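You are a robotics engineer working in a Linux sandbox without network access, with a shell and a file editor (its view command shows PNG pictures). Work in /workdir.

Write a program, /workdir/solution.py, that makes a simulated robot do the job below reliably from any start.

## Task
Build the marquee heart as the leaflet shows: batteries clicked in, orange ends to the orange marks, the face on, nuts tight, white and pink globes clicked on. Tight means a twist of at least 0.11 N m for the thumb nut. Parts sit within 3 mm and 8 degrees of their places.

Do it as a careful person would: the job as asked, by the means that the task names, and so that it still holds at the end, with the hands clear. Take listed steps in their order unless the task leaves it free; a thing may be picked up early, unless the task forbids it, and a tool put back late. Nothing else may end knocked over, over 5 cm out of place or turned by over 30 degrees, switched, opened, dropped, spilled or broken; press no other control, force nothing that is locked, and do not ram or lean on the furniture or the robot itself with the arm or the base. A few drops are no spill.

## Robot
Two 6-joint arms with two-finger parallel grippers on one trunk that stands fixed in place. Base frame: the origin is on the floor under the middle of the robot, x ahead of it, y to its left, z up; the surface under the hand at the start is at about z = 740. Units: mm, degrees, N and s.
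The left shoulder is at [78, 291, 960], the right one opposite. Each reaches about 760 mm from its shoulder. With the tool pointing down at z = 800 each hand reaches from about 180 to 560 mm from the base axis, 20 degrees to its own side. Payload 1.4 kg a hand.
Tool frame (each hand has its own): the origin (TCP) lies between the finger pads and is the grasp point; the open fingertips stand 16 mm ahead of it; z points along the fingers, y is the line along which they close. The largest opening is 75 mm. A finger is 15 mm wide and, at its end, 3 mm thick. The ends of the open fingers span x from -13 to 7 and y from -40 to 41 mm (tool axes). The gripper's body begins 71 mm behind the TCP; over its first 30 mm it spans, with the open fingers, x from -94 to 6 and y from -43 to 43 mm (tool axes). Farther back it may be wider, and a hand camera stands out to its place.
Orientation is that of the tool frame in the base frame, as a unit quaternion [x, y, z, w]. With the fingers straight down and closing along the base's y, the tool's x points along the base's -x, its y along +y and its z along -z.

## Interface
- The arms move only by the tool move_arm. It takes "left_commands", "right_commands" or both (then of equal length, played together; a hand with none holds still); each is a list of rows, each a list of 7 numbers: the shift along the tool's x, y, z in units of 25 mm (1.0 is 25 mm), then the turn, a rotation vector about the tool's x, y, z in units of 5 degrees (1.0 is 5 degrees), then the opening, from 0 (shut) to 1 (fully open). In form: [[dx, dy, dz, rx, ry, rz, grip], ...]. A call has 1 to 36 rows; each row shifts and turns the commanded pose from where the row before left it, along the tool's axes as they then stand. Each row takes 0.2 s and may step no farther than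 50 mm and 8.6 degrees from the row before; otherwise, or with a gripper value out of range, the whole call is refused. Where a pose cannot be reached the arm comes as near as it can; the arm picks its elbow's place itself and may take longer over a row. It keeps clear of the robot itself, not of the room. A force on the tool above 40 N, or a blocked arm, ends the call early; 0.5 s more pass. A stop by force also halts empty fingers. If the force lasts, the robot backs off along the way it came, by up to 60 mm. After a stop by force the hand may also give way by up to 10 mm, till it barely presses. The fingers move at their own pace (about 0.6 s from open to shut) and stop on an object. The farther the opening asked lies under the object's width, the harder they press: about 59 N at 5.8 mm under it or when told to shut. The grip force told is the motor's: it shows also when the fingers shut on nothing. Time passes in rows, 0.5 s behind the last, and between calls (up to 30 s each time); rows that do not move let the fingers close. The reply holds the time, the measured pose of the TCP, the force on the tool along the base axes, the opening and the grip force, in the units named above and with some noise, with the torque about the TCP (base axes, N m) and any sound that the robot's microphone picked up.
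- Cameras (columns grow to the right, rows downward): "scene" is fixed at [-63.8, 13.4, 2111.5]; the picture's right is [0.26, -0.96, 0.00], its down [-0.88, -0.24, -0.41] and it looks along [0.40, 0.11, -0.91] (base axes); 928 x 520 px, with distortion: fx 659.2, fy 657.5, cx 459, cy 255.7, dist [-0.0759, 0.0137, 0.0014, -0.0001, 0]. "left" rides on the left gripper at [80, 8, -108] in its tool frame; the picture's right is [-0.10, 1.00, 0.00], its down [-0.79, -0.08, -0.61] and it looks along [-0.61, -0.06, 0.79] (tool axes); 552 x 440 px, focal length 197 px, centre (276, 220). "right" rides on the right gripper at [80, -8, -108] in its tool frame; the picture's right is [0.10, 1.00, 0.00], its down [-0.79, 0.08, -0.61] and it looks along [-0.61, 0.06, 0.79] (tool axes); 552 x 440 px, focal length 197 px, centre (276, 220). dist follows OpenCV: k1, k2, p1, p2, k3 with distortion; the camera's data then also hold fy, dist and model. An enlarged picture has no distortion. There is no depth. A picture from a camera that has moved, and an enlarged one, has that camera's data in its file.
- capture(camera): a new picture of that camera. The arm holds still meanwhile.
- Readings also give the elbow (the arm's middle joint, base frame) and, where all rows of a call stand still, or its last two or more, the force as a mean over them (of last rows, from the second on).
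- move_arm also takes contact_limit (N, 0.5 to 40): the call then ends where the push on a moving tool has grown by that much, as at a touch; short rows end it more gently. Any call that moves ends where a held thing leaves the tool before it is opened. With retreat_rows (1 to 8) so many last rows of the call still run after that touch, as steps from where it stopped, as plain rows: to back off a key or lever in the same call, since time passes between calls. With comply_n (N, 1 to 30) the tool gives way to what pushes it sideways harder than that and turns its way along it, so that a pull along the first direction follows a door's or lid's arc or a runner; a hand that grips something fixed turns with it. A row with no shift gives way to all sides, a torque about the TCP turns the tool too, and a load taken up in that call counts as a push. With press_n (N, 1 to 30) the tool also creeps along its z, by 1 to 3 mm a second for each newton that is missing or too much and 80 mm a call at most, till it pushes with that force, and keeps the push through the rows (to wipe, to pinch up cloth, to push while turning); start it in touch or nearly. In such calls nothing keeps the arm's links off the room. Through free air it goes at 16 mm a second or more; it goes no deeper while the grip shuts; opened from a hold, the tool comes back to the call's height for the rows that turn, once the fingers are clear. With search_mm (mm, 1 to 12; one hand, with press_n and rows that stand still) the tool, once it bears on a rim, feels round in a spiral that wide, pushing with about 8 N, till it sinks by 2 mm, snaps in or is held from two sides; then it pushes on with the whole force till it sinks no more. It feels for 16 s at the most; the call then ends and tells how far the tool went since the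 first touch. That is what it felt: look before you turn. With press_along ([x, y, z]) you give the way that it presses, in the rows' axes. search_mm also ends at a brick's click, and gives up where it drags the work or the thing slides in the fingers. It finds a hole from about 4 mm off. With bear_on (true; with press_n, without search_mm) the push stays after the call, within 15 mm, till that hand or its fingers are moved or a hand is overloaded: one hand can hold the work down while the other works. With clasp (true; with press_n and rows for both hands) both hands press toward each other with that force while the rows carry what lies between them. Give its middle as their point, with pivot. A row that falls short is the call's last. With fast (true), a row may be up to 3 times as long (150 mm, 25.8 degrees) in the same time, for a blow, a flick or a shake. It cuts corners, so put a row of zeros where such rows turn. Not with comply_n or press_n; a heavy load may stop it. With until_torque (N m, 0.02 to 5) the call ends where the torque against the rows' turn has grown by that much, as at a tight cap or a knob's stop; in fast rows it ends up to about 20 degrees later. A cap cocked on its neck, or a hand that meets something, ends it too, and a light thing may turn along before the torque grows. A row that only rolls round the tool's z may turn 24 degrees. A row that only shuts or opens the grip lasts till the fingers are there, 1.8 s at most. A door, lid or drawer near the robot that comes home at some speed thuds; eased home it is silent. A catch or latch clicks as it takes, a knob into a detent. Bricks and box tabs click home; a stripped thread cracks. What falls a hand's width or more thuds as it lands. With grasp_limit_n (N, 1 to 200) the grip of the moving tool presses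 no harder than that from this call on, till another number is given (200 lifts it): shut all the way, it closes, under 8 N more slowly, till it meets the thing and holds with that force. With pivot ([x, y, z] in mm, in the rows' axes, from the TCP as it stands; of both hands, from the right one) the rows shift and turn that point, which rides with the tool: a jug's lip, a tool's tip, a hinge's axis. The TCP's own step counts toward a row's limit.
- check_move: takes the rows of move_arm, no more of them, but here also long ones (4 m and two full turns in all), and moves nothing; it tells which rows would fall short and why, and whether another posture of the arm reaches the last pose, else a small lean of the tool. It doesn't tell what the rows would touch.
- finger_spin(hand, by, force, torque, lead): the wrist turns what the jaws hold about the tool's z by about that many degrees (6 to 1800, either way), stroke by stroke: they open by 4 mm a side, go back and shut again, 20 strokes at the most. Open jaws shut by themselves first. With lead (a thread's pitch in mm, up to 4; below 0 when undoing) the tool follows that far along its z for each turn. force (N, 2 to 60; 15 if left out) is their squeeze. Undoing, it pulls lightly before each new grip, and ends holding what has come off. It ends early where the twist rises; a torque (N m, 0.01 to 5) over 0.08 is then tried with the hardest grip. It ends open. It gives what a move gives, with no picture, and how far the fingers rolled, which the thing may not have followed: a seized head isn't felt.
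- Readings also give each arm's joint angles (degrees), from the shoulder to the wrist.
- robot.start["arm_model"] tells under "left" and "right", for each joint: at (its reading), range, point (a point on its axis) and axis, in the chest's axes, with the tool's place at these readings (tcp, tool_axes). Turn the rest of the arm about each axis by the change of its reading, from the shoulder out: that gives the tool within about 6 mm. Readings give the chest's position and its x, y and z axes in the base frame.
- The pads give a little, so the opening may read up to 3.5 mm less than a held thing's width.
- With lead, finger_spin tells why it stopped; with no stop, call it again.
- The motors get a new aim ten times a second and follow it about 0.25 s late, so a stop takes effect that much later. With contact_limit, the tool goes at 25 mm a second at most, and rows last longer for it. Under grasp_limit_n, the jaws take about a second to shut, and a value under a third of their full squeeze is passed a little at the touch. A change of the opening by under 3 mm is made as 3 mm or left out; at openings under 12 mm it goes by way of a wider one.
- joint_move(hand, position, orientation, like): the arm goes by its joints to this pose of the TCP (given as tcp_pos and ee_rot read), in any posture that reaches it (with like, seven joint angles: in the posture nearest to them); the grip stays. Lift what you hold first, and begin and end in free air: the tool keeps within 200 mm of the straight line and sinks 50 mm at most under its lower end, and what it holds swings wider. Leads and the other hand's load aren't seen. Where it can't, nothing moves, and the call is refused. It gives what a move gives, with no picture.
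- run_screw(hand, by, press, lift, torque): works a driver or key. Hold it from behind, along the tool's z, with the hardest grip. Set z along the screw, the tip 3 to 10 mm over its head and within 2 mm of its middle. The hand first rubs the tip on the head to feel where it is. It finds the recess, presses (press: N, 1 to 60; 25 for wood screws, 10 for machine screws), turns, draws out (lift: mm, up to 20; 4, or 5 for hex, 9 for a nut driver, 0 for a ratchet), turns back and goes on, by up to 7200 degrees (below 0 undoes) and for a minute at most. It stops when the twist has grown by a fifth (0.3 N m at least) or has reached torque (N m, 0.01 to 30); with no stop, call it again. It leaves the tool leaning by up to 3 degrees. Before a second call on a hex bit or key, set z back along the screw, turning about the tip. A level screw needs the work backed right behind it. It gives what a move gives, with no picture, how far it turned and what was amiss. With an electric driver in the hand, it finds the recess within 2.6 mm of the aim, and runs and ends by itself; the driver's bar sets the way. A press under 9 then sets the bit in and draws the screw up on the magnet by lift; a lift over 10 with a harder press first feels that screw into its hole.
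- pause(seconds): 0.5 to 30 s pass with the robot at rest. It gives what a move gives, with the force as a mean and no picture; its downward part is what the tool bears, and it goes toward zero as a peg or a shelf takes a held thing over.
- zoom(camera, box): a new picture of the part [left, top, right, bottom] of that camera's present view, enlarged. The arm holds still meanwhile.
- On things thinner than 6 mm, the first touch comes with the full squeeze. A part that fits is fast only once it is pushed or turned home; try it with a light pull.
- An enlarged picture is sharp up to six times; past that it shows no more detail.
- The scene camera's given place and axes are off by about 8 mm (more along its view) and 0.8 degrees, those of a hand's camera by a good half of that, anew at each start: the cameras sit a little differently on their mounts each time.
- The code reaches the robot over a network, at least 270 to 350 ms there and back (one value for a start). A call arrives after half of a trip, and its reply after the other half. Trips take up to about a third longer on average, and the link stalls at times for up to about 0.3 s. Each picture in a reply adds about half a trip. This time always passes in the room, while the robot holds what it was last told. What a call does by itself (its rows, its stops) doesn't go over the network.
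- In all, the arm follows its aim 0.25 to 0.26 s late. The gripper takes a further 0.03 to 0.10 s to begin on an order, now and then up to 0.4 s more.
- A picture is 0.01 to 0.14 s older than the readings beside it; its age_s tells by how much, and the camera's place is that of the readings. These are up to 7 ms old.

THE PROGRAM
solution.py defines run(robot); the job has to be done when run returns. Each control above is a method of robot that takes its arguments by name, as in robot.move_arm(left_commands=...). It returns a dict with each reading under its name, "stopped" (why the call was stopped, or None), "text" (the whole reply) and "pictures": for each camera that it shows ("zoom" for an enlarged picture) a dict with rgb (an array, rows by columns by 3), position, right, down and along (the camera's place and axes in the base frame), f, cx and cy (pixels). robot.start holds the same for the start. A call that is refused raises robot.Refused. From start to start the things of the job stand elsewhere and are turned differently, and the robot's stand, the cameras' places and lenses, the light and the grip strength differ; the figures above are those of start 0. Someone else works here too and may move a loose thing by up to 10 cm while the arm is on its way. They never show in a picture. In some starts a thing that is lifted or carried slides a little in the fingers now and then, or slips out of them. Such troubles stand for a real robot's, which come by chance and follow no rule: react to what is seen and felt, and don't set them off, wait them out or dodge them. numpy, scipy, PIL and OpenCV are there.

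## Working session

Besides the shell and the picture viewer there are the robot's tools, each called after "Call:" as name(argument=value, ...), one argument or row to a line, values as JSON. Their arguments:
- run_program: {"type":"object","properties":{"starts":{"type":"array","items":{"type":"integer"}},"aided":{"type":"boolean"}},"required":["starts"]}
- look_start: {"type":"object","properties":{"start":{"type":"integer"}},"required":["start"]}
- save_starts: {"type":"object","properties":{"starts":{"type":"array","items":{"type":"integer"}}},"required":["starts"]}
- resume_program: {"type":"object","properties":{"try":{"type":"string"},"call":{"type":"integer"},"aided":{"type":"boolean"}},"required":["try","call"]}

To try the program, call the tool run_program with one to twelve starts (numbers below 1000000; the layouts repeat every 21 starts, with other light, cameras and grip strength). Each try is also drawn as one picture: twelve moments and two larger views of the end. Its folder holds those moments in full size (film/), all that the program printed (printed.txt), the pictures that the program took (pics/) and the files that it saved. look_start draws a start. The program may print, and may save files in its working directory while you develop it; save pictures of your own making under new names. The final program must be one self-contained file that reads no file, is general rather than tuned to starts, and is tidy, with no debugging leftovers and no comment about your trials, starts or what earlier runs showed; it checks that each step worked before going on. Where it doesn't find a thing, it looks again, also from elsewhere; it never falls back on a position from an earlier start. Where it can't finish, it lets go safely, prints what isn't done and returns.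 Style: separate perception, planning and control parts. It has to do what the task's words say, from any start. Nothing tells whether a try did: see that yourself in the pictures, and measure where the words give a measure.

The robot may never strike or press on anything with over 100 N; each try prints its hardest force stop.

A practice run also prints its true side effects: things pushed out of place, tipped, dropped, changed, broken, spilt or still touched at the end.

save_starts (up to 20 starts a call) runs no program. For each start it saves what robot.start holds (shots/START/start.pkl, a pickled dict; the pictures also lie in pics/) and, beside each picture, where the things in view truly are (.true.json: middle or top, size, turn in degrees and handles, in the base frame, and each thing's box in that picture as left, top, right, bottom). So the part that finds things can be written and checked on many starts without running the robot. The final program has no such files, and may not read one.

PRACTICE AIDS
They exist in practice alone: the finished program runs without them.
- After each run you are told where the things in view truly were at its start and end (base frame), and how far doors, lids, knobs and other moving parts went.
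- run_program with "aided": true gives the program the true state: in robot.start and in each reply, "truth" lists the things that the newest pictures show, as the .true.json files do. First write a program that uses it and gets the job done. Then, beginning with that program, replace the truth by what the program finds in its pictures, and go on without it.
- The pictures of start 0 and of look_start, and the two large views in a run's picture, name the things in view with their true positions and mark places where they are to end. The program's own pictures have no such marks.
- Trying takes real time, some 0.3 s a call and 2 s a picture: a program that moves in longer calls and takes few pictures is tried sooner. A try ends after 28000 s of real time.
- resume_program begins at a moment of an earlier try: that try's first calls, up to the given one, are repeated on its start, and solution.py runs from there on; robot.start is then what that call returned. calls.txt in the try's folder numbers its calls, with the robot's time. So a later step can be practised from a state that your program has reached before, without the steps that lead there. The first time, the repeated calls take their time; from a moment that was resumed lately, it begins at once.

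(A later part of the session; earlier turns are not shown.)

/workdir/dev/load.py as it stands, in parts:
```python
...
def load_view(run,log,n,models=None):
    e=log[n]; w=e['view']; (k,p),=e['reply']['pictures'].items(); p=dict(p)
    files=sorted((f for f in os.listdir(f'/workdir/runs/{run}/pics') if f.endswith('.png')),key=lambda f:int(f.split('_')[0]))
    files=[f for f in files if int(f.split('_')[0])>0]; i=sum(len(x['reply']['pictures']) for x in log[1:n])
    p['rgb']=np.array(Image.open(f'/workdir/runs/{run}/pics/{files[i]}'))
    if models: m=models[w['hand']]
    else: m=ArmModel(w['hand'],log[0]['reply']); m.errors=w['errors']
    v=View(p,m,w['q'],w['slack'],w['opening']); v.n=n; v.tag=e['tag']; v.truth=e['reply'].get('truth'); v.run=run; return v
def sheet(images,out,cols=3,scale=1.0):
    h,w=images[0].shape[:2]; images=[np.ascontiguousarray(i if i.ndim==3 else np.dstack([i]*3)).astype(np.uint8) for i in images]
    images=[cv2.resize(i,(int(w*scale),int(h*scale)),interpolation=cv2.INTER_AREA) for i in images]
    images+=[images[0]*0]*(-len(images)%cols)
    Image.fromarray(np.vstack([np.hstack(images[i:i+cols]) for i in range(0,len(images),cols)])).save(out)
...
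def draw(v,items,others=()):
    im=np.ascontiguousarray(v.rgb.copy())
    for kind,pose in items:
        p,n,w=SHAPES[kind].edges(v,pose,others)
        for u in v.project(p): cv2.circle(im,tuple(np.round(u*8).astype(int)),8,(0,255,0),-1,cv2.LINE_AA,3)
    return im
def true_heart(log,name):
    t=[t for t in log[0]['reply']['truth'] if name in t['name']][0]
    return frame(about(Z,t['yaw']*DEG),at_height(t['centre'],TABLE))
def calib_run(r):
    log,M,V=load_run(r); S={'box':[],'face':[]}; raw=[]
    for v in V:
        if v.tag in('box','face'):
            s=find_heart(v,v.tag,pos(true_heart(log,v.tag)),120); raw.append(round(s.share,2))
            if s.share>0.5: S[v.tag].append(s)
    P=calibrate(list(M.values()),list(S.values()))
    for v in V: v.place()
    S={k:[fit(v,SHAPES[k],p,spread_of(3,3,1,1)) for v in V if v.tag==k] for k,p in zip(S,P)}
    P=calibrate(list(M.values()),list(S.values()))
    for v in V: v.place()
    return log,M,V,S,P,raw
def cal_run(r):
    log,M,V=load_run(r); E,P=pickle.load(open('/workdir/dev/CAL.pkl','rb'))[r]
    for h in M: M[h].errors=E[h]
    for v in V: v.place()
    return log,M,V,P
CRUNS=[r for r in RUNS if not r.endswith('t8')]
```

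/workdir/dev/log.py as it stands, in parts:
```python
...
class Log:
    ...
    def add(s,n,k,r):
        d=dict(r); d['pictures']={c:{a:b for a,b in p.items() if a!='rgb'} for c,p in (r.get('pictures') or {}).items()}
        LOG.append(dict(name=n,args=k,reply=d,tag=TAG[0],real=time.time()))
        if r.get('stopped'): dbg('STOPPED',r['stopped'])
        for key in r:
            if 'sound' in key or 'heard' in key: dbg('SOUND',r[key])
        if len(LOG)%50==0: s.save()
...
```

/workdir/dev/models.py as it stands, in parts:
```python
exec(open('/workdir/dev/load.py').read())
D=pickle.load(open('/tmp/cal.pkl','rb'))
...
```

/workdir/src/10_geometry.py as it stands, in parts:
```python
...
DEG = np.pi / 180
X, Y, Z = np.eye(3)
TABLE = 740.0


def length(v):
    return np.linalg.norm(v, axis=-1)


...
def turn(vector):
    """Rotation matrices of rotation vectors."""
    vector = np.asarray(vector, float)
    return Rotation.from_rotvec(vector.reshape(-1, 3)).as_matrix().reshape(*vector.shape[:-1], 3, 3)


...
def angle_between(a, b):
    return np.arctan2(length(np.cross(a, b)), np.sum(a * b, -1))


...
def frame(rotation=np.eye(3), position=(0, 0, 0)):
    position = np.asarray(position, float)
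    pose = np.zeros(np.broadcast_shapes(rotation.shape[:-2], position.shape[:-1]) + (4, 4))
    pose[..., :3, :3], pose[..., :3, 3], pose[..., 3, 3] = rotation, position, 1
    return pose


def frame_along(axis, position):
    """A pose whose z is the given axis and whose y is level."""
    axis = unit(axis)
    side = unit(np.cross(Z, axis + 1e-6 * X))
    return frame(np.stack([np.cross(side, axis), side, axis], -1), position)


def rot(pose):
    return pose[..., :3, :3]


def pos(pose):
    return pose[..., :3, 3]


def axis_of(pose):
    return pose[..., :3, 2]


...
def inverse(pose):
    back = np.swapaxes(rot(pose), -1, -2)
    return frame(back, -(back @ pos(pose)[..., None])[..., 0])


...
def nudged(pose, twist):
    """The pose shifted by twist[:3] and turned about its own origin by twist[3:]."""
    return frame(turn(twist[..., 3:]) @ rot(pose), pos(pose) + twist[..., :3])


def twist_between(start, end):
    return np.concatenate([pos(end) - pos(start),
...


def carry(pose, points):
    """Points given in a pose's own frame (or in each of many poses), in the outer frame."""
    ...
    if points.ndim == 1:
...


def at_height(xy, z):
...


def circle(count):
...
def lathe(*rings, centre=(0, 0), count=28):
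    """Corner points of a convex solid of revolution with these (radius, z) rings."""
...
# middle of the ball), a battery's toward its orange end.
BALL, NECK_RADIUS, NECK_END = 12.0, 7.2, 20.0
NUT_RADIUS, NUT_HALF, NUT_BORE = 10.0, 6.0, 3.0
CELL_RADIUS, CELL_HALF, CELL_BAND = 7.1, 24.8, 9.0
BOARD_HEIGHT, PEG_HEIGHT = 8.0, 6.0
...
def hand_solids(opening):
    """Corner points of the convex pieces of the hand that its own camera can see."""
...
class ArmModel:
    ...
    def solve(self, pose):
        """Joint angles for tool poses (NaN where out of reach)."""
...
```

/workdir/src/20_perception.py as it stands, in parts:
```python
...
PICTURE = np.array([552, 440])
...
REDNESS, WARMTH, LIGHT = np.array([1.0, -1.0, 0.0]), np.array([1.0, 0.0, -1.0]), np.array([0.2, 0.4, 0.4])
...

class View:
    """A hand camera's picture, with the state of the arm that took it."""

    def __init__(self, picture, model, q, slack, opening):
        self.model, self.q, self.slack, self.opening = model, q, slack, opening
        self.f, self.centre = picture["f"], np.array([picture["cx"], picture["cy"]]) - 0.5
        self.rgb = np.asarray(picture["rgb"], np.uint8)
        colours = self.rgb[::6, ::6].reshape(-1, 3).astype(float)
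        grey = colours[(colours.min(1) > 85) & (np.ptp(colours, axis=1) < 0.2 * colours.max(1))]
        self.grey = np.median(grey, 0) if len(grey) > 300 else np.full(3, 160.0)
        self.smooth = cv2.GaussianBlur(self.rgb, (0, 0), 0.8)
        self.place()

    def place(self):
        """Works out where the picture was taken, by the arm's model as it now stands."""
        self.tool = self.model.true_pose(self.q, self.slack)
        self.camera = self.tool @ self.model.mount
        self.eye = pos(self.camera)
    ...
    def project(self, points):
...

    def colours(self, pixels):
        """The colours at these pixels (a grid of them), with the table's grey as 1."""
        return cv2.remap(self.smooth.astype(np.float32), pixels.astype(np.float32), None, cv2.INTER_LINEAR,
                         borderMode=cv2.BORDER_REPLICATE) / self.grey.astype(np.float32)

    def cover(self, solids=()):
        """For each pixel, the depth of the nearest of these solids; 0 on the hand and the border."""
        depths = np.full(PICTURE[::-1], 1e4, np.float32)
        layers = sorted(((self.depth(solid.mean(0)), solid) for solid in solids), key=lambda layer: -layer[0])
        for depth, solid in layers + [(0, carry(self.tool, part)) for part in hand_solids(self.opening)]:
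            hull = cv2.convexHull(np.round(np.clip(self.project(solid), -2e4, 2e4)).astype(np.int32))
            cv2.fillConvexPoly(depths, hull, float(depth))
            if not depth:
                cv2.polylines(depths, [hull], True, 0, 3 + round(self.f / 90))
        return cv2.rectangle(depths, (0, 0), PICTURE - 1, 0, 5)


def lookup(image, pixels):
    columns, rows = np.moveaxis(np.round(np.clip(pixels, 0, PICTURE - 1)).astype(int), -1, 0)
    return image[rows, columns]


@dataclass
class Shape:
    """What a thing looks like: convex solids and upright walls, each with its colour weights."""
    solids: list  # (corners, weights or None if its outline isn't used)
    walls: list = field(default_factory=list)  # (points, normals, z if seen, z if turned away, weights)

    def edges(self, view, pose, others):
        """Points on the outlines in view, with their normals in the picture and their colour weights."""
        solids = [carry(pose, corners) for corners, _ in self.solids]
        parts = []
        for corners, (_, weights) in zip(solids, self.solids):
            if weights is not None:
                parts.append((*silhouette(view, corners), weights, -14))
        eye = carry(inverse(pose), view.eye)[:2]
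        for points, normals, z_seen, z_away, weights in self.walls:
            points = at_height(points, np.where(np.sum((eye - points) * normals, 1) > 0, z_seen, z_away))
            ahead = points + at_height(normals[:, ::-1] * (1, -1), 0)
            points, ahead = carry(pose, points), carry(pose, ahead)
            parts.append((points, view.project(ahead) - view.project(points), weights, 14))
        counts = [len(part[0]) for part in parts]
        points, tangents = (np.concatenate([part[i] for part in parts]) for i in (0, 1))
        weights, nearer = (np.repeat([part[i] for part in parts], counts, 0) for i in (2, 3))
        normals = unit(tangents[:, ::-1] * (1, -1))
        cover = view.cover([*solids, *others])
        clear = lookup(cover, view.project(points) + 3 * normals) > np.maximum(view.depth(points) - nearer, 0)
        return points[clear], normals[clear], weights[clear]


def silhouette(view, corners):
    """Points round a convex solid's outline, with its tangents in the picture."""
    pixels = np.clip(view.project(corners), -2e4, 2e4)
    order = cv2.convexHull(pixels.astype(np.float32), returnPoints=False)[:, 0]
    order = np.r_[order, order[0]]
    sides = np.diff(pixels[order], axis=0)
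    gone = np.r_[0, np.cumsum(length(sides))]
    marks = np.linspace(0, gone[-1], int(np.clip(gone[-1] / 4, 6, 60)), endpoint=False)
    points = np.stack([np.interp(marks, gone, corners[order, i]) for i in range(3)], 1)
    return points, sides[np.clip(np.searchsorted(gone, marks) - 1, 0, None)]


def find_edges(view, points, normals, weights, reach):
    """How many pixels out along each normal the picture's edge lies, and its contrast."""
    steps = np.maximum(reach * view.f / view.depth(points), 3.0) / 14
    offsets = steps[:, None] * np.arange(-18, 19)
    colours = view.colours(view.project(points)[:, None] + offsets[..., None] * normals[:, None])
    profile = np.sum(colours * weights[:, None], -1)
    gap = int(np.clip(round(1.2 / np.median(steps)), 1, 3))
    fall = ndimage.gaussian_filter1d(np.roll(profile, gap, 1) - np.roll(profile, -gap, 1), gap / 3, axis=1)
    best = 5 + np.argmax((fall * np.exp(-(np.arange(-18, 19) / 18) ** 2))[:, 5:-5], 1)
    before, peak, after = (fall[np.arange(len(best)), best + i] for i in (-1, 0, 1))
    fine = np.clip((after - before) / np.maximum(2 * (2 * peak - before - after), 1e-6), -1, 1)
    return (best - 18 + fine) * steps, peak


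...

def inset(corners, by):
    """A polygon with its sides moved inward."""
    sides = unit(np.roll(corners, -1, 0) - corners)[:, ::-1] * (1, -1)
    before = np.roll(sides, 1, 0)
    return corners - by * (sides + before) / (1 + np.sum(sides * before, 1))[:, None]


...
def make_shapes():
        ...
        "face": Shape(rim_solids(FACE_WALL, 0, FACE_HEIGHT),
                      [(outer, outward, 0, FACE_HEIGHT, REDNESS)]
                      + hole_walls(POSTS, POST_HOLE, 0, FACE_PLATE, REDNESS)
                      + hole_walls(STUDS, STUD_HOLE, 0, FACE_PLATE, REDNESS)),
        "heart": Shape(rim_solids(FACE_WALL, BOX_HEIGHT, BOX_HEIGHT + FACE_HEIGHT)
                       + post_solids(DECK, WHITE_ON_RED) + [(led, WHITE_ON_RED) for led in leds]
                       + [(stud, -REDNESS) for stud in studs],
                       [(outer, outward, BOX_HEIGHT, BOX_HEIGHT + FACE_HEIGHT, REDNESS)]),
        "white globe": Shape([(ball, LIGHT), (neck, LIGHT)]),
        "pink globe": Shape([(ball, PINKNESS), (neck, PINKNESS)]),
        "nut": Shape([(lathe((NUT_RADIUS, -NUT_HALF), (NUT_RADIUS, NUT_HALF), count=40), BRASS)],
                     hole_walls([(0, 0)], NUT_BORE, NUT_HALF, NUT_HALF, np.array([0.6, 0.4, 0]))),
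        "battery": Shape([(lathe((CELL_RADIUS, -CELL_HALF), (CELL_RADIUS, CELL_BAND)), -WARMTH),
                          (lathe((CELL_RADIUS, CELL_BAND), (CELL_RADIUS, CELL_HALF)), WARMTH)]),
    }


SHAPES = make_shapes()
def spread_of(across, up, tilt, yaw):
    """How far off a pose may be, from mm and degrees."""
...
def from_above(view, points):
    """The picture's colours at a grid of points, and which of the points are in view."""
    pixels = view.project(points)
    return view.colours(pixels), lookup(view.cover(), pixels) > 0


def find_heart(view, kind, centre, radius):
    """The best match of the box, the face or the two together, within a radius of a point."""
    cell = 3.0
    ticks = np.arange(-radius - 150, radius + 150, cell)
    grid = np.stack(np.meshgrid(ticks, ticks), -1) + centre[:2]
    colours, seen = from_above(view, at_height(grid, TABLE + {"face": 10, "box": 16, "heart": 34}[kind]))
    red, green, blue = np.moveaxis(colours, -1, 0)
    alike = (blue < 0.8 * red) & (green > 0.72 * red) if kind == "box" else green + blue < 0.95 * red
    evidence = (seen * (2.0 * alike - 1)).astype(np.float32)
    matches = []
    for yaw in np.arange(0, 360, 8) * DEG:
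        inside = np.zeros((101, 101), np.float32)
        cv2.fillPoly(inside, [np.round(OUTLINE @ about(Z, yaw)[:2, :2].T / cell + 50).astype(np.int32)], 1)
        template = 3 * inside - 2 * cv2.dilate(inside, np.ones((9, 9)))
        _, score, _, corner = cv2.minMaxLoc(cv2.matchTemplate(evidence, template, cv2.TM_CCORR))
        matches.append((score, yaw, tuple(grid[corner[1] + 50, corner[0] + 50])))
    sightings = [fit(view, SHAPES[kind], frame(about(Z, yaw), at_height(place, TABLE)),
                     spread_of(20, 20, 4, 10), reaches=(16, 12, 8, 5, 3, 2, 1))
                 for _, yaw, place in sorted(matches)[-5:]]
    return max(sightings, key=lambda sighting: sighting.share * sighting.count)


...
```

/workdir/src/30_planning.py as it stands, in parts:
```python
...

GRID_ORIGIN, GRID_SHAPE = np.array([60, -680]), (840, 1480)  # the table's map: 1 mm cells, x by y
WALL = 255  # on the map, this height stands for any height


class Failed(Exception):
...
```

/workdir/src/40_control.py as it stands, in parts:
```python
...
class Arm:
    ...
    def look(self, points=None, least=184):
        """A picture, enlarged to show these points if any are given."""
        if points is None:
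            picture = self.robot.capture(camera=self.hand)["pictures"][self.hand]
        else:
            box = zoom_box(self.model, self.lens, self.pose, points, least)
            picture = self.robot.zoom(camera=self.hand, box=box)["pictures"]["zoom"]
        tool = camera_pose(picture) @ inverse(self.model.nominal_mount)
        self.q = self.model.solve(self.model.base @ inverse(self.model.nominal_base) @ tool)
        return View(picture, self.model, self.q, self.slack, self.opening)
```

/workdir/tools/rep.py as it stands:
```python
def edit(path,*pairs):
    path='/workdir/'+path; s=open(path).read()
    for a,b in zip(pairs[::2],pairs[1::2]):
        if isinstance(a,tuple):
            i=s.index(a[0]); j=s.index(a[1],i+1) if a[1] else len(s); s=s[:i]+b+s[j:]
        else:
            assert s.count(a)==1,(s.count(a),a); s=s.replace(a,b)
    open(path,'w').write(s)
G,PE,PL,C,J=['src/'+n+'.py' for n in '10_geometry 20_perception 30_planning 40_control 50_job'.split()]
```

View /tmp/m1.png

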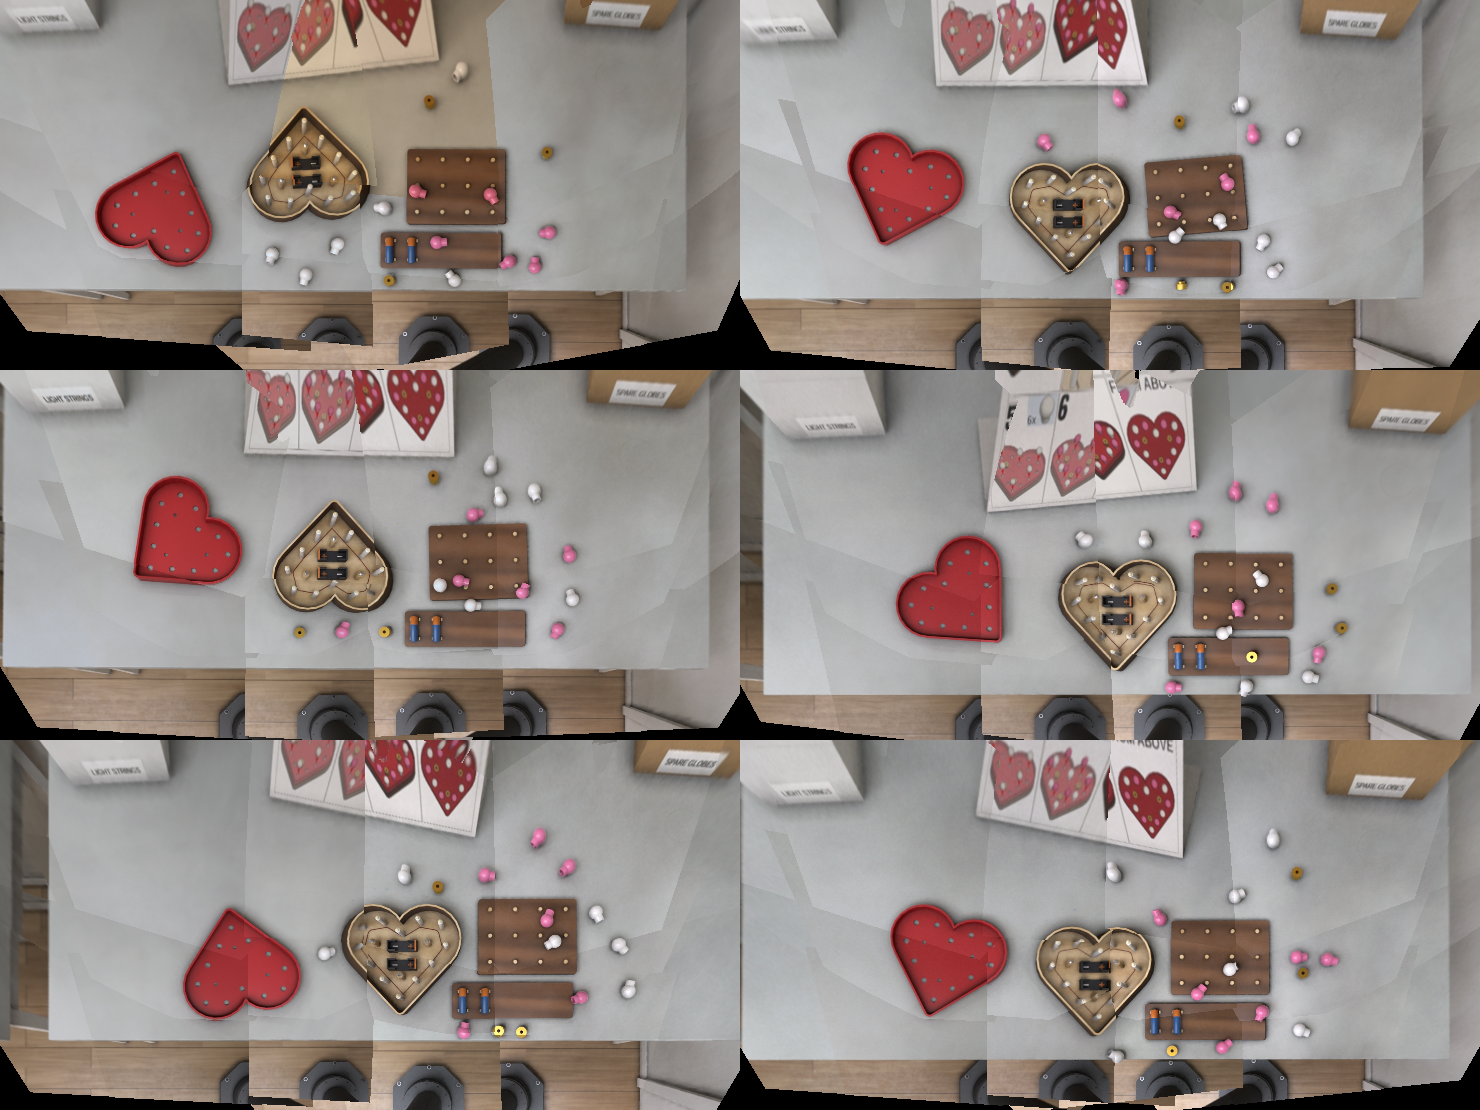

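```bash
cd /workdir; python - <<'E'
exec(open('tools/rep.py').read())
edit(PE,
'''class View:
''','''def grey_of(rgb, tint=np.ones(3), tolerance=0.4):
    """The colour that the grey table has in a picture, given a rough idea of it."""
    colours = np.asarray(rgb, float)[::6, ::6].reshape(-1, 3)
    evened = colours * tint.mean() / tint
    grey = colours[(evened.min(1) > 80) & (np.ptp(evened, axis=1) < tolerance * evened.max(1))]
    return np.median(grey, 0) if len(grey) > 300 else 160 * tint / tint.mean()


class View:
''',
'def __init__(self, picture, model, q, slack, opening):','def __init__(self, picture, tint, model, q, slack, opening):',
("        colours = self.rgb[::6","        self.smooth"),"        self.grey = grey_of(self.rgb, tint, 0.15)\n",
("@dataclass\nclass Sighting","def inset"),'''@dataclass
class Sighting:
    """A pose fitted to pictures, of which view is the last."""
    view: View
    camera: np.ndarray  # where the camera was taken to be
    pose: np.ndarray
    weight: np.ndarray  # inverse covariance of a twist of the pose, from the pictures alone
    count: int  # edge points that should show
    share: float  # of those, how many do


def edge_misses(view, shape, pose, others, reach):
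    """For each point of the outline: its offset, the trust in it, pixels per mm, and its slopes."""
    points, normals, weights = shape.edges(view, pose, others)
    if len(points) < 3:
        return np.zeros((0, 10))
    offsets, contrast = find_edges(view, points, normals, weights, reach)
    scale = view.f / view.depth(points)
    lean = np.sum(normals * (view.project(points) - view.centre), 1) / view.f
    push = np.c_[normals, -lean] @ rot(view.camera).T * scale[:, None]
    trust = np.clip((contrast - 0.015) / 0.04, 0, 1)
    return np.c_[offsets, trust, scale, push, np.cross(points - pos(pose), push), np.ones(len(push))]


def fit(views, shape, guess, spread, others=(), reaches=(4, 2, 1)):
    """Fits a shape's edges to pictures. spread is how far off the guess may be, as a twist.

    Edges are sought within each of the reaches (mm) in turn. A seventh unknown takes up blur.
    """
    prior = np.diag(1 / np.r_[spread, 0.25] ** 2)
    pose = guess
    for reach in reaches:
        misses = np.concatenate([edge_misses(view, shape, pose, others, reach) for view in views])
        if len(misses) < 8:
            return Sighting(views[-1], views[-1].camera, guess, np.zeros((6, 6)), len(misses), 0.0)
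        (offsets, trust, scale), slopes, step = misses[:, :3].T, misses[:, 3:], np.zeros(7)
        for tolerance in np.geomspace(reach, reach / 4, 5):
            tolerance = np.maximum(tolerance * scale, 1.0)
            belief = trust / (1 + ((offsets - slopes @ step) / tolerance) ** 2) ** 2 / tolerance ** 2
            weight = slopes.T @ (belief[:, None] * slopes)
            pull = prior @ np.r_[twist_between(pose, guess), 0]
            step = np.linalg.solve(weight + prior, slopes.T @ (belief * offsets) + pull)
        pose = nudged(pose, step[:6])
    share = np.mean(trust * (np.abs(offsets - slopes @ step) < np.maximum(0.45 * scale, 1.2)))
    weight = weight[:6, :6] - np.outer(weight[:6, 6], weight[6, :6]) / (weight[6, 6] + prior[6, 6])
    return Sighting(views[-1], views[-1].camera, pose, weight, len(misses), share)


''',
"sightings = [fit(view, SHAPES","sightings = [fit([view], SHAPES",
("    def colours(self","@dataclass\nclass Shape"),'''    def colours(self, pixels):
        """The colours at a grid of pixels, with the table's grey as 1."""
        rgb = cv2.remap(self.smooth, pixels.astype(np.float32), None, cv2.INTER_LINEAR,
                        borderMode=cv2.BORDER_REPLICATE)
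        return rgb / self.grey.astype(np.float32)

    def hull(self, corners):
        return cv2.convexHull(np.round(np.clip(self.project(corners), -2e4, 2e4)).astype(np.int32))

    def shows(self, points):
        """Which of these points are in the picture and not behind the hand."""
        return lookup(self.open, self.project(points)) > 0

    def cover(self, solids):
        """For each pixel, the depth of the nearest of these solids; 0 on the hand and the border."""
        depths = self.open * np.int16(9999)
        for depth, i in sorted(((self.depth(solid.mean(0)), i) for i, solid in enumerate(solids)), reverse=True):
            cv2.fillConvexPoly(depths, self.hull(solids[i]), int(depth))
        return depths * self.open


def lookup(image, pixels):
    pixels = np.round(np.clip(pixels, 0, PICTURE - 1)).astype(int)
    return image[pixels[..., 1], pixels[..., 0]]


''',
'''(0, 0), 0.8)
        self.place()
''','''(0, 0), 0.8)
        self.place()
        self.open = cv2.rectangle(np.ones(PICTURE[::-1], np.uint8), (0, 0), PICTURE - 1, 0, 5)
        for part in hand_solids(opening):
            hull = self.hull(carry(self.tool, part))
            cv2.polylines(cv2.fillConvexPoly(self.open, hull, 0), [hull], True, 0, 3 + round(self.f / 70))
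''',
'''    pixels = view.project(points)
    return view.colours(pixels), lookup(view.cover(), pixels) > 0''','''    return view.colours(view.project(points)), view.shows(points)''')
edit(C,"View(picture, self.model,","View(picture, grey_of(self.lens[\"rgb\"]), self.model,")
edit('dev/load.py',"v=View(p,m,","v=View(p,grey_of(np.array(Image.open(f'/workdir/runs/{run}/pics/000_{m.hand}.png'))),m,","fit(v,SHAPES","fit([v],SHAPES")
edit(PL,'''GRID_ORIGIN, GRID_SHAPE = np.array([60, -680]), (840, 1480)  # the table's map: 1 mm cells, x by y
WALL = 255  # on the map, this height stands for any height

''','')
edit(G,'''TABLE = 740.0
''','''TABLE = 740.0
GRID_ORIGIN, GRID_SHAPE = np.array([60, -680]), (840, 1480)  # maps of the table: 1 mm cells, x by y
WALL = 255  # on a map, this height stands for any height
''')
E
cat >> src/20_perception.py <<'E'


@dataclass(eq=False)
class Thing:
    kind: str
    pose: np.ndarray
    quality: float = 0.0  # how well it was seen

    @property
    def centre(self):
        return pos(self.pose)

    @property
    def axis(self):
        return axis_of(self.pose)

    @property
    def solids(self):
        return [carry(self.pose, corners) for corners, _ in SHAPES[self.kind].solids]


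def looks_like(kind, colours):
    """Which colours are those of this kind of thing (of a battery: its blue part)."""
    red, green, blue = np.moveaxis(colours, -1, 0)
    if kind == "white globe":
        return (green > 0.7) & (red < 1.22 * green) & (blue > 0.8 * green) & (blue < 1.12 * red)
    if kind == "pink globe":
        return (red > 1.25 * green) & (blue > 1.1 * green) & (blue > 0.5 * red) & (red > 0.45)
    if kind == "nut":
        return (green - blue > 0.33 * red) & (green > 0.6 * red) & (red > 0.2)
    if kind == "orange":
        return (green < 0.66 * red) & (green > 0.42 * red) & (blue < 0.62 * green) & (red > 0.6)
    return (blue > 1.4 * red) & (blue > 0.3)


def spots(view, kind, centre, radius):
    """Points near centre where the picture has a patch of that kind's colour and size."""
    cell = 1.5
    ticks = np.arange(-radius - 24, radius + 24, cell)
    grid = at_height(np.stack(np.meshgrid(ticks, ticks), -1) + centre[:2], centre[2])
    colours, seen = from_above(view, grid)
    alike = (looks_like(kind, colours) & seen).astype(np.float32)
    score = cv2.GaussianBlur(alike, (0, 0), 6 / cell)
    if kind == "white globe":
        light, rim = (colours @ LIGHT).astype(np.float32), 0
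        for way in circle(16):
            inside, *outside = (np.roll(light, np.round(way * r / cell).astype(int), (0, 1)) for r in (8, 12.5, 15))
            rim = rim + np.clip((inside - np.min(outside, 0)) / 0.08, -0.3, 1) / 16
        score = cv2.GaussianBlur(rim - 0.3, (0, 0), 1) * (score > 0.75)
    peaks = (score == ndimage.maximum_filter(score, 13)) & (score > 0.33) & (length(grid - centre) < radius)
    patches, count = ndimage.label(ndimage.binary_dilation(peaks, iterations=2))
    return [grid[patches == i].mean(0) for i in range(1, count + 1)]


def likely_poses(view, kind, spot):
    """The ways in which a thing that shows at this spot may be lying."""
    around = at_height(circle(12), 0)
    if kind == "nut":
        axes = [Z] + [axis for axis in at_height(circle(16), 0) if axis @ (view.eye - spot) > 0]
    elif kind == "battery":
        orange = looks_like("orange", view.colours(view.project(
            spot + np.arange(12, 42, 2)[:, None, None] * at_height(circle(72), 0))))
        axis = at_height(circle(72), 0)[np.argmax(ndimage.uniform_filter1d(orange.mean(0), 5, mode="wrap"))]
        return [frame_along(axis, spot + shift * axis) for shift in (0, 4, 8, 12, 16)]
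    else:
        axes = [Z, *(around + 0.15 * Z), *(around[::2] - 0.7 * Z), *(around[1::2] + Z)]
    return [frame_along(axis, spot) for axis in axes]


def has_colour(view, thing):
    middle = thing.centre - (thing.kind == "battery") * 8 * thing.axis
    ring = view.project(middle) + circle(16) * 5.5 * view.f / view.depth(middle)
    return looks_like(thing.kind, view.colours(ring[None])).mean() > 0.45


def identify(views, kind, spot, others=(), depth=5):
    """The thing of that kind at a spot, if the pictures bear it out. Its height is known within depth."""
    shape = SHAPES[kind]
    if "globe" in kind:
        ball = fit(views, Shape(shape.solids[:1]), frame(position=spot), spread_of(5, depth, 1, 1), others, (5, 3, 2))
        if ball.share < 0.4:
            return None
        spot = pos(ball.pose)
    spread = spread_of(4, depth, 15 if "globe" in kind else 1.5, 20)
    tries = [fit(views, shape, guess, spread, others, (5, 2.5)) for guess in likely_poses(views[-1], kind, spot)]
    tries = [fit(views, shape, first.pose, spread, others, (2, 1))
             for first in sorted(tries, key=lambda sighting: sighting.share)[-3:]]
    best = max(tries, key=lambda sighting: sighting.share)
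    thing = Thing(kind, best.pose, best.share)
    return thing if best.share > 0.5 and best.count > 14 and has_colour(views[-1], thing) else None
E
cat > /tmp/a.py <<'E'
exec(open('/workdir/dev/load.py').read())
ims=[];bad=[]
for r in CRUNS:
    log,M,V,P=cal_run(r); G=P[0]@inverse(true_heart(log,'box')); t0=time.time(); out=[]
    for v in V:
        if isinstance(v.tag,dict):
            kind=v.tag['name'].replace('thumb ',''); c=np.array(v.tag['centre'])+twist_between(true_heart(log,'box'),P[0])[:3]
            sp=spots(v,kind,c,20); T=[t for t in (identify([v],kind,s) for s in sp) if t]
            if T:
                t=max(T,key=lambda t:t.quality); d=t.centre-('globe' in kind)*4*t.axis-c
                out.append(f"{kind[0]} q{t.quality:.2f} z{d[2]:.1f} t{angle_between(t.axis,Z)/DEG:.0f}/{v.tag['tilt']}"); im=draw(v,[(kind,t.pose)])
            else: out.append(f'{kind[0]} MISS{len(sp)}'); im=v.rgb
            u=v.project(c); ims.append((t.quality if T else 0,cv2.getRectSubPix(im,(160,160),tuple(u))))
    print(r,round(time.time()-t0,1),' | '.join(out))
ims.sort(key=lambda x:x[0]); sheet([i for _,i in ims[:32]],'/tmp/m1.png',8,1.1)
E
python /tmp/a.py
```

```text
011_start0 0.1 b q0.91 z-5.3 t91/10 | w MISS2 | w q0.76 z6.2 t102/75 | w MISS1 | w MISS1
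011_start3 0.2 b q0.95 z-5.9 t91/10 | p q0.92 z9.5 t134/91 | p q0.92 z5.4 t100/91
011_start17 0.1 p q1.00 z8.7 t145/91
011_start26 0.9 w q0.97 z6.3 t73/75 | n q1.00 z2.5 t2/0 | w q0.80 z4.0 t27/91 | p q0.94 z4.4 t102/91 | w q0.87 z10.4 t134/91 | w q0.89 z4.6 t31/91 | p q0.90 z7.6 t109/91 | w q0.89 z6.2 t103/97 | p q0.93 z5.6 t123/91 | w q0.82 z3.5 t58/75
011_start31 0.7 w q0.94 z10.3 t131/75 | w q0.89 z10.1 t113/91 | w q0.90 z7.0 t71/75 | w MISS1 | p q0.87 z8.6 t136/103 | w q0.87 z10.7 t127/91 | p q0.97 z7.1 t141/91 | b q0.99 z-5.5 t90/10 | b q1.00 z-5.8 t91/10 | w q0.86 z5.2 t76/91
011_start35 0.9 w q0.87 z3.9 t42/91 | w q0.88 z9.2 t114/91 | p q0.93 z5.3 t83/91 | w q0.86 z9.4 t99/75 | p q0.93 z6.7 t95/91 | w q0.97 z9.3 t129/75 | w q0.91 z10.2 t137/91 | p q0.94 z6.1 t103/92 | b q0.98 z-5.9 t90/10 | p q0.81 z-1.9 t5/121 | b q0.98 z-5.3 t90/10
```

View /tmp/m1.png

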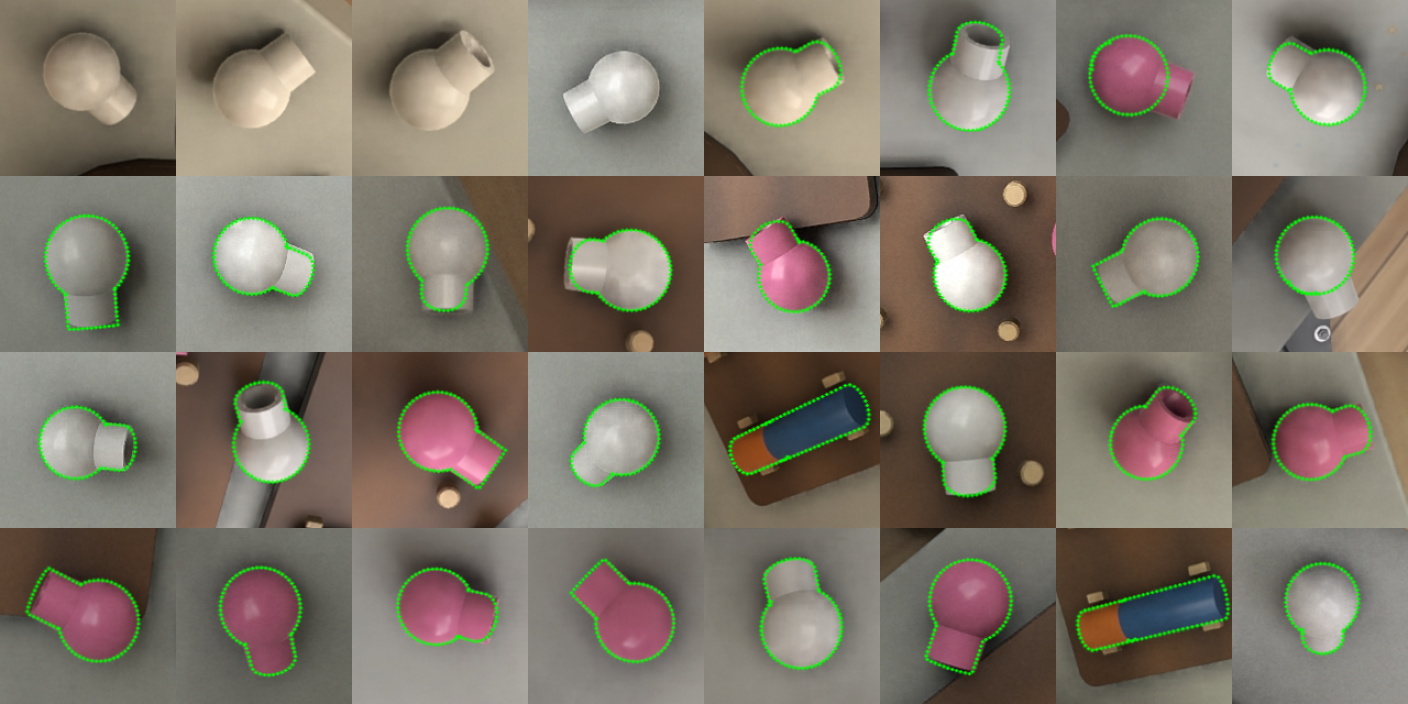

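```bash
cd /workdir; python - <<'E'
import pickle,glob,json
seen=set()
for f in glob.glob('runs/01*/log.pkl'):
    for e in pickle.load(open(f,'rb')):
        for t in e['reply'].get('truth') or []:
            k=(t['name'],t['tilt'],t['centre'][2],tuple(t['size']),tuple(t['foot_top_z']))
            if k not in seen and ('globe' not in t['name'] or t['tilt'] in (75,91,0,1)): seen.add(k)
for f in glob.glob('shots/*/pics/*.true.json'):
    for t in json.load(open(f))['things']:
        if 'nut' in t['name']: seen.add((t['name'],t['tilt'],t['centre'][2],tuple(t['size']),tuple(t['foot_top_z'])))
for k in sorted(seen): print(k)
E
```

```text
('battery', 10, 755.0, (50.0, 14.0, 14.0), (747.0, 763.0))
('heart back box', 0, 758.0, (236.0, 214.0, 37.0), (740.0, 777.0))
('pink globe', 75, 752.0, (24.0, 24.0, 32.0), (734.0, 769.0))
('pink globe', 75, 752.0, (24.0, 24.0, 32.0), (736.0, 767.0))
('pink globe', 91, 752.0, (24.0, 24.0, 32.0), (740.0, 765.0))
('pink globe', 91, 760.0, (24.0, 24.0, 32.0), (745.0, 775.0))
('pink globe', 91, 760.0, (24.0, 24.0, 32.0), (747.0, 774.0))
('pink globe', 91, 760.0, (24.0, 24.0, 32.0), (748.0, 773.0))
('red heart face', 0, 749.0, (236.0, 214.0, 18.0), (740.0, 758.0))
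('thumb nut', 0, 747.0, (21.0, 21.0, 15.0), (740.0, 755.0))
('white globe', 0, 764.0, (24.0, 24.0, 32.0), (748.0, 780.0))
('white globe', 75, 752.0, (24.0, 24.0, 32.0), (736.0, 767.0))
('white globe', 91, 752.0, (24.0, 24.0, 32.0), (740.0, 765.0))
('white globe', 91, 760.0, (24.0, 24.0, 32.0), (745.0, 775.0))
('white globe', 91, 760.0, (24.0, 24.0, 32.0), (748.0, 773.0))
```

```bash
cd /workdir; cat > /tmp/a.py <<'E'
exec(open('/workdir/dev/load.py').read())
def globe(t,w): return Shape([(lathe(*(t[0]*circle(40)[np.arange(-10,11)]),count=40),w),(lathe((t[1],-t[2]),(t[3],-9)),w)])
def shape(kind,t):
    if 'globe' in kind: return globe(t,SHAPES[kind].solids[0][1])
    if kind=='nut': return Shape([(lathe((t[0],-t[1]),(t[0],t[1]),count=40),BRASS)])
    return Shape([(lathe((t[0],-t[1]),(t[0],9)),-WARMTH),(lathe((t[2],9),(t[2],t[1])),WARMTH)])
TH={'pink globe':[12.5,7.7,20.5,7.7],'white globe':[12.5,7.7,20.5,7.7],'nut':[10.3,7.],'battery':[6.9,24.2,6.9]}; D={k:[] for k in TH}
for r in CRUNS:
    log,M,V,P=cal_run(r)
    for v in V:
        if not isinstance(v.tag,dict): continue
        for t in v.truth:
            kind=t['name'].replace('thumb ','')
            if kind not in TH or t['tilt'] not in (0,10,75,91) or t['centre'][2] not in (747,752,755,760): continue
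            c=np.array(t['centre'])+twist_between(true_heart(log,'box'),P[0])[:3]
            if not v.shows(c) or v.depth(c)>240: continue
            c[2]={752:752.5,760:760.5,747:747.2,755:755}[t['centre'][2]]
            for s in spots(v,kind,c,15)[:1]:
                G=likely_poses(v,kind,s)[:1 if kind=='nut' else 9] if 'globe' not in kind else [frame_along(at_height(a*np.sin(t['tilt']*DEG),np.cos(t['tilt']*DEG)),s) for a in circle(16)]
                b=max((fit([v],shape(kind,TH[kind]),g,spread_of(5,.02,.02,20),(),(5,3,2,1,1)) for g in G),key=lambda s:s.share)
                if b.share>.75: D[kind].append((v,b.pose))
for kind,rows in D.items():
    out=[]
    for v,pose in rows:
        sh=shape(kind,TH[kind]); E=[]
        for i in range(len(sh.solids)):
            p,n,c=Shape([(s,w if j==i else None) for j,(s,w) in enumerate(sh.solids)]).edges(v,pose,())
            if len(p)>2: o,con=find_edges(v,p,n,c,1); g=con>.04; E.append((i,(v.project(p)+o[:,None]*n)[g],n[g]))
        def f(x):
            s=shape(kind,TH[kind]+x[3:]); P=nudged(pose,np.r_[x[:2],0,0,0,x[2]*DEG])
            return np.concatenate([np.sum(u*n,1)-(v.project(carry(P,s.solids[i][0]))@n.T).max(0) for i,u,n in E]+[x*.3])
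        out.append(TH[kind]+least_squares(f,np.zeros(3+len(TH[kind])),loss='cauchy',f_scale=.5).x[3:])
    print(kind,len(out),np.median(out,0),np.std(out,0))
E
python /tmp/a.py
```

```text
pink globe 15 [12.38  7.47 19.67  7.87] [0.06 0.18 0.3  0.08]
white globe 18 [12.47  7.48 19.58  7.99] [0.05 0.27 0.32 0.14]
nut 0 nan nan
battery 15 [ 6.79 24.1   6.82] [0.1  0.06 0.12]
numpy/_core/fromnumeric.py:3860: RuntimeWarning: Mean of empty slice.
  return _methods._mean(a, axis=axis, dtype=dtype,
numpy/_core/_methods.py:144: RuntimeWarning: invalid value encountered in scalar divide
  ret = ret.dtype.type(ret / rcount)
numpy/_core/_methods.py:222: RuntimeWarning: Degrees of freedom <= 0 for slice
  ret = _var(a, axis=axis, dtype=dtype, out=out, ddof=ddof,
numpy/_core/_methods.py:180: RuntimeWarning: invalid value encountered in divide
  arrmean = um.true_divide(arrmean, div, out=arrmean,
numpy/_core/_methods.py:214: RuntimeWarning: invalid value encountered in scalar divide
  ret = ret.dtype.type(ret / rcount)
```

```bash
cd /workdir; python - <<'E'
exec(open('tools/rep.py').read())
edit(G,"= 12.0, 7.2, 20.0","= 12.45, 7.65, 19.6","= 10.0, 6.0, 3.0","= 10.4, 7.3, 3.0","= 7.1, 24.8, 9.0","= 6.85, 24.1, 9.0")
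edit(PE,
'''z if turned away, weights)
''','''z if turned away, weights)
    may_be_darker: bool = False
''',
"gone[-1] / 4, 6, 60","gone[-1] / 4, 6, 100",
"def find_edges(view, points, normals, weights, reach):","def find_edges(view, points, normals, weights, reach, may_be_darker=False):",
'''    best = 5 + np.argmax((fall''','''    fall = np.maximum(fall, -0.7 * may_be_darker * fall)
    best = 5 + np.argmax((fall''',
"find_edges(view, points, normals, weights, reach)\n","find_edges(view, points, normals, weights, reach, shape.may_be_darker)\n",
"(neck, LIGHT)]),","(neck, LIGHT)], may_be_darker=True),",
'''    share: float  # of those, how many do
''','''    share: float  # of those, how many do

    @property
    def merit(self):
        return self.count * (self.share - 0.5)
''',
"key=lambda sighting: sighting.share * sighting.count)","key=lambda sighting: sighting.merit)",
"key=lambda sighting: sighting.share)[-3:]","key=lambda sighting: sighting.merit)[-4:]",
"max(tries, key=lambda sighting: sighting.share)","max(tries, key=lambda sighting: sighting.merit)",
('    if kind == "white globe":\n        light','    peaks ='),'''    if kind == "white globe":
        score = (score > 0.75) * roundness(view, colours @ LIGHT, grid, cell)
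''',
'def spots(','''def roundness(view, light, grid, cell):
    """For each point of a grid, how much of a ball's outline shows round it."""
    slope = np.stack(np.gradient(light)[::-1], -1)
    slope = (slope / np.maximum(length(slope), 0.03)[..., None]).astype(np.float32)
    lean = (grid - view.eye)[..., :2] / (view.eye - grid)[..., 2:]
    cells = np.stack(np.indices(light.shape)[::-1], -1)
    total = 0
    for way in circle(20):
        stretched = way + lean * (lean @ way / (1 + np.hypot(1, length(lean))))[..., None]
        there = cv2.remap(slope, (cells + stretched * BALL / cell).astype(np.float32), None, cv2.INTER_NEAREST)
        total = total + (there @ way) ** 4 / 20
    return cv2.GaussianBlur(total, (0, 0), 0.7) - 0.1


def spots(''')
E
cat > dev/t_close.py <<'E'
exec(open('/workdir/dev/load.py').read())
ims=[];bad=[]
for r in CRUNS:
    log,M,V,P=cal_run(r); t0=time.time(); out=[]
    for v in V:
        if isinstance(v.tag,dict):
            kind=v.tag['name'].replace('thumb ',''); c=np.array(v.tag['centre'])+twist_between(true_heart(log,'box'),P[0])[:3]
            sp=spots(v,kind,c,20); T=[t for t in (identify([v],kind,s) for s in sp) if t]
            if T:
                t=max(T,key=lambda t:t.quality); d=t.centre-('globe' in kind)*3.6*t.axis-c
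                out.append(f"{kind[0]} q{t.quality:.2f} z{d[2]:.1f} t{angle_between(t.axis,Z)/DEG:.0f}/{v.tag['tilt']}"); im=draw(v,[(kind,t.pose)])
            else: out.append(f'{kind[0]} MISS{len(sp)}'); im=v.rgb
            u=v.project(c); ims.append((t.quality if T else 0,cv2.getRectSubPix(im,(160,160),tuple(u))))
            for s in spots(v,'nut',at_height(c,748),120):
                t=identify([v],'nut',s)
                if t and v.depth(s)<260: out.append(f"N q{t.quality:.2f} z{t.centre[2]:.1f} t{angle_between(t.axis,Z)/DEG:.0f}"); ims.append((.5,cv2.getRectSubPix(draw(v,[('nut',t.pose)]),(160,160),tuple(v.project(s)))))
    print(r,round(time.time()-t0,1),' | '.join(out))
ims.sort(key=lambda x:x[0]); sheet([i for _,i in ims[:24]],'/tmp/m1.png',8,1.0)
E
python dev/t_close.py
```

```text
011_start0 0.5 b q0.92 z0.5 t91/10 | N q0.99 z742.6 t4 | w q1.00 z-1.2 t75/75 | w q0.84 z0.4 t97/75 | w q0.77 z-1.6 t73/75 | w q0.80 z-2.9 t54/91
011_start3 0.2 b q0.97 z-0.2 t91/10 | p q0.92 z-1.1 t92/91 | p q0.93 z-2.0 t93/91
011_start17 0.1 p q1.00 z1.1 t133/91 | N q0.92 z749.1 t0
011_start26 0.9 w MISS1 | n q0.90 z-7.4 t3/0 | N q0.89 z740.3 t4 | N q0.91 z740.2 t3 | w MISS1 | p q0.99 z-3.1 t92/91 | w q0.93 z-0.2 t90/91 | w q0.99 z3.7 t140/91 | N q0.93 z754.9 t6 | p q0.99 z-0.9 t90/91 | w q0.98 z-0.5 t97/97 | p q0.97 z-3.2 t87/91 | w q0.92 z-1.2 t79/75
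011_start31 1.1 w q1.00 z2.4 t121/75 | w q0.92 z2.8 t107/91 | w q0.97 z0.6 t75/75 | w q0.97 z2.6 t129/91 | p q0.88 z0.1 t127/103 | w q0.90 z2.5 t121/91 | p q1.00 z0.1 t130/91 | b q0.99 z0.2 t90/10 | N q0.71 z746.1 t1 | N q0.72 z744.1 t1 | b q1.00 z-0.0 t90/10 | N q0.60 z746.3 t91 | w q1.00 z-0.1 t135/91 | N q1.00 z740.4 t3
011_start35 1.1 w q0.90 z2.2 t126/91 | w q0.94 z-0.2 t88/91 | p q0.99 z-0.7 t91/91 | N q0.95 z745.4 t3 | w q0.98 z3.5 t124/75 | p q0.97 z-0.7 t83/91 | w q0.97 z1.9 t121/75 | w q0.93 z-0.0 t92/91 | p q0.99 z-1.5 t92/92 | b q0.99 z-0.5 t90/10 | N q0.89 z737.5 t2 | p q0.96 z-3.6 t119/121 | b q0.99 z0.3 t90/10 | N q0.89 z745.2 t3
```

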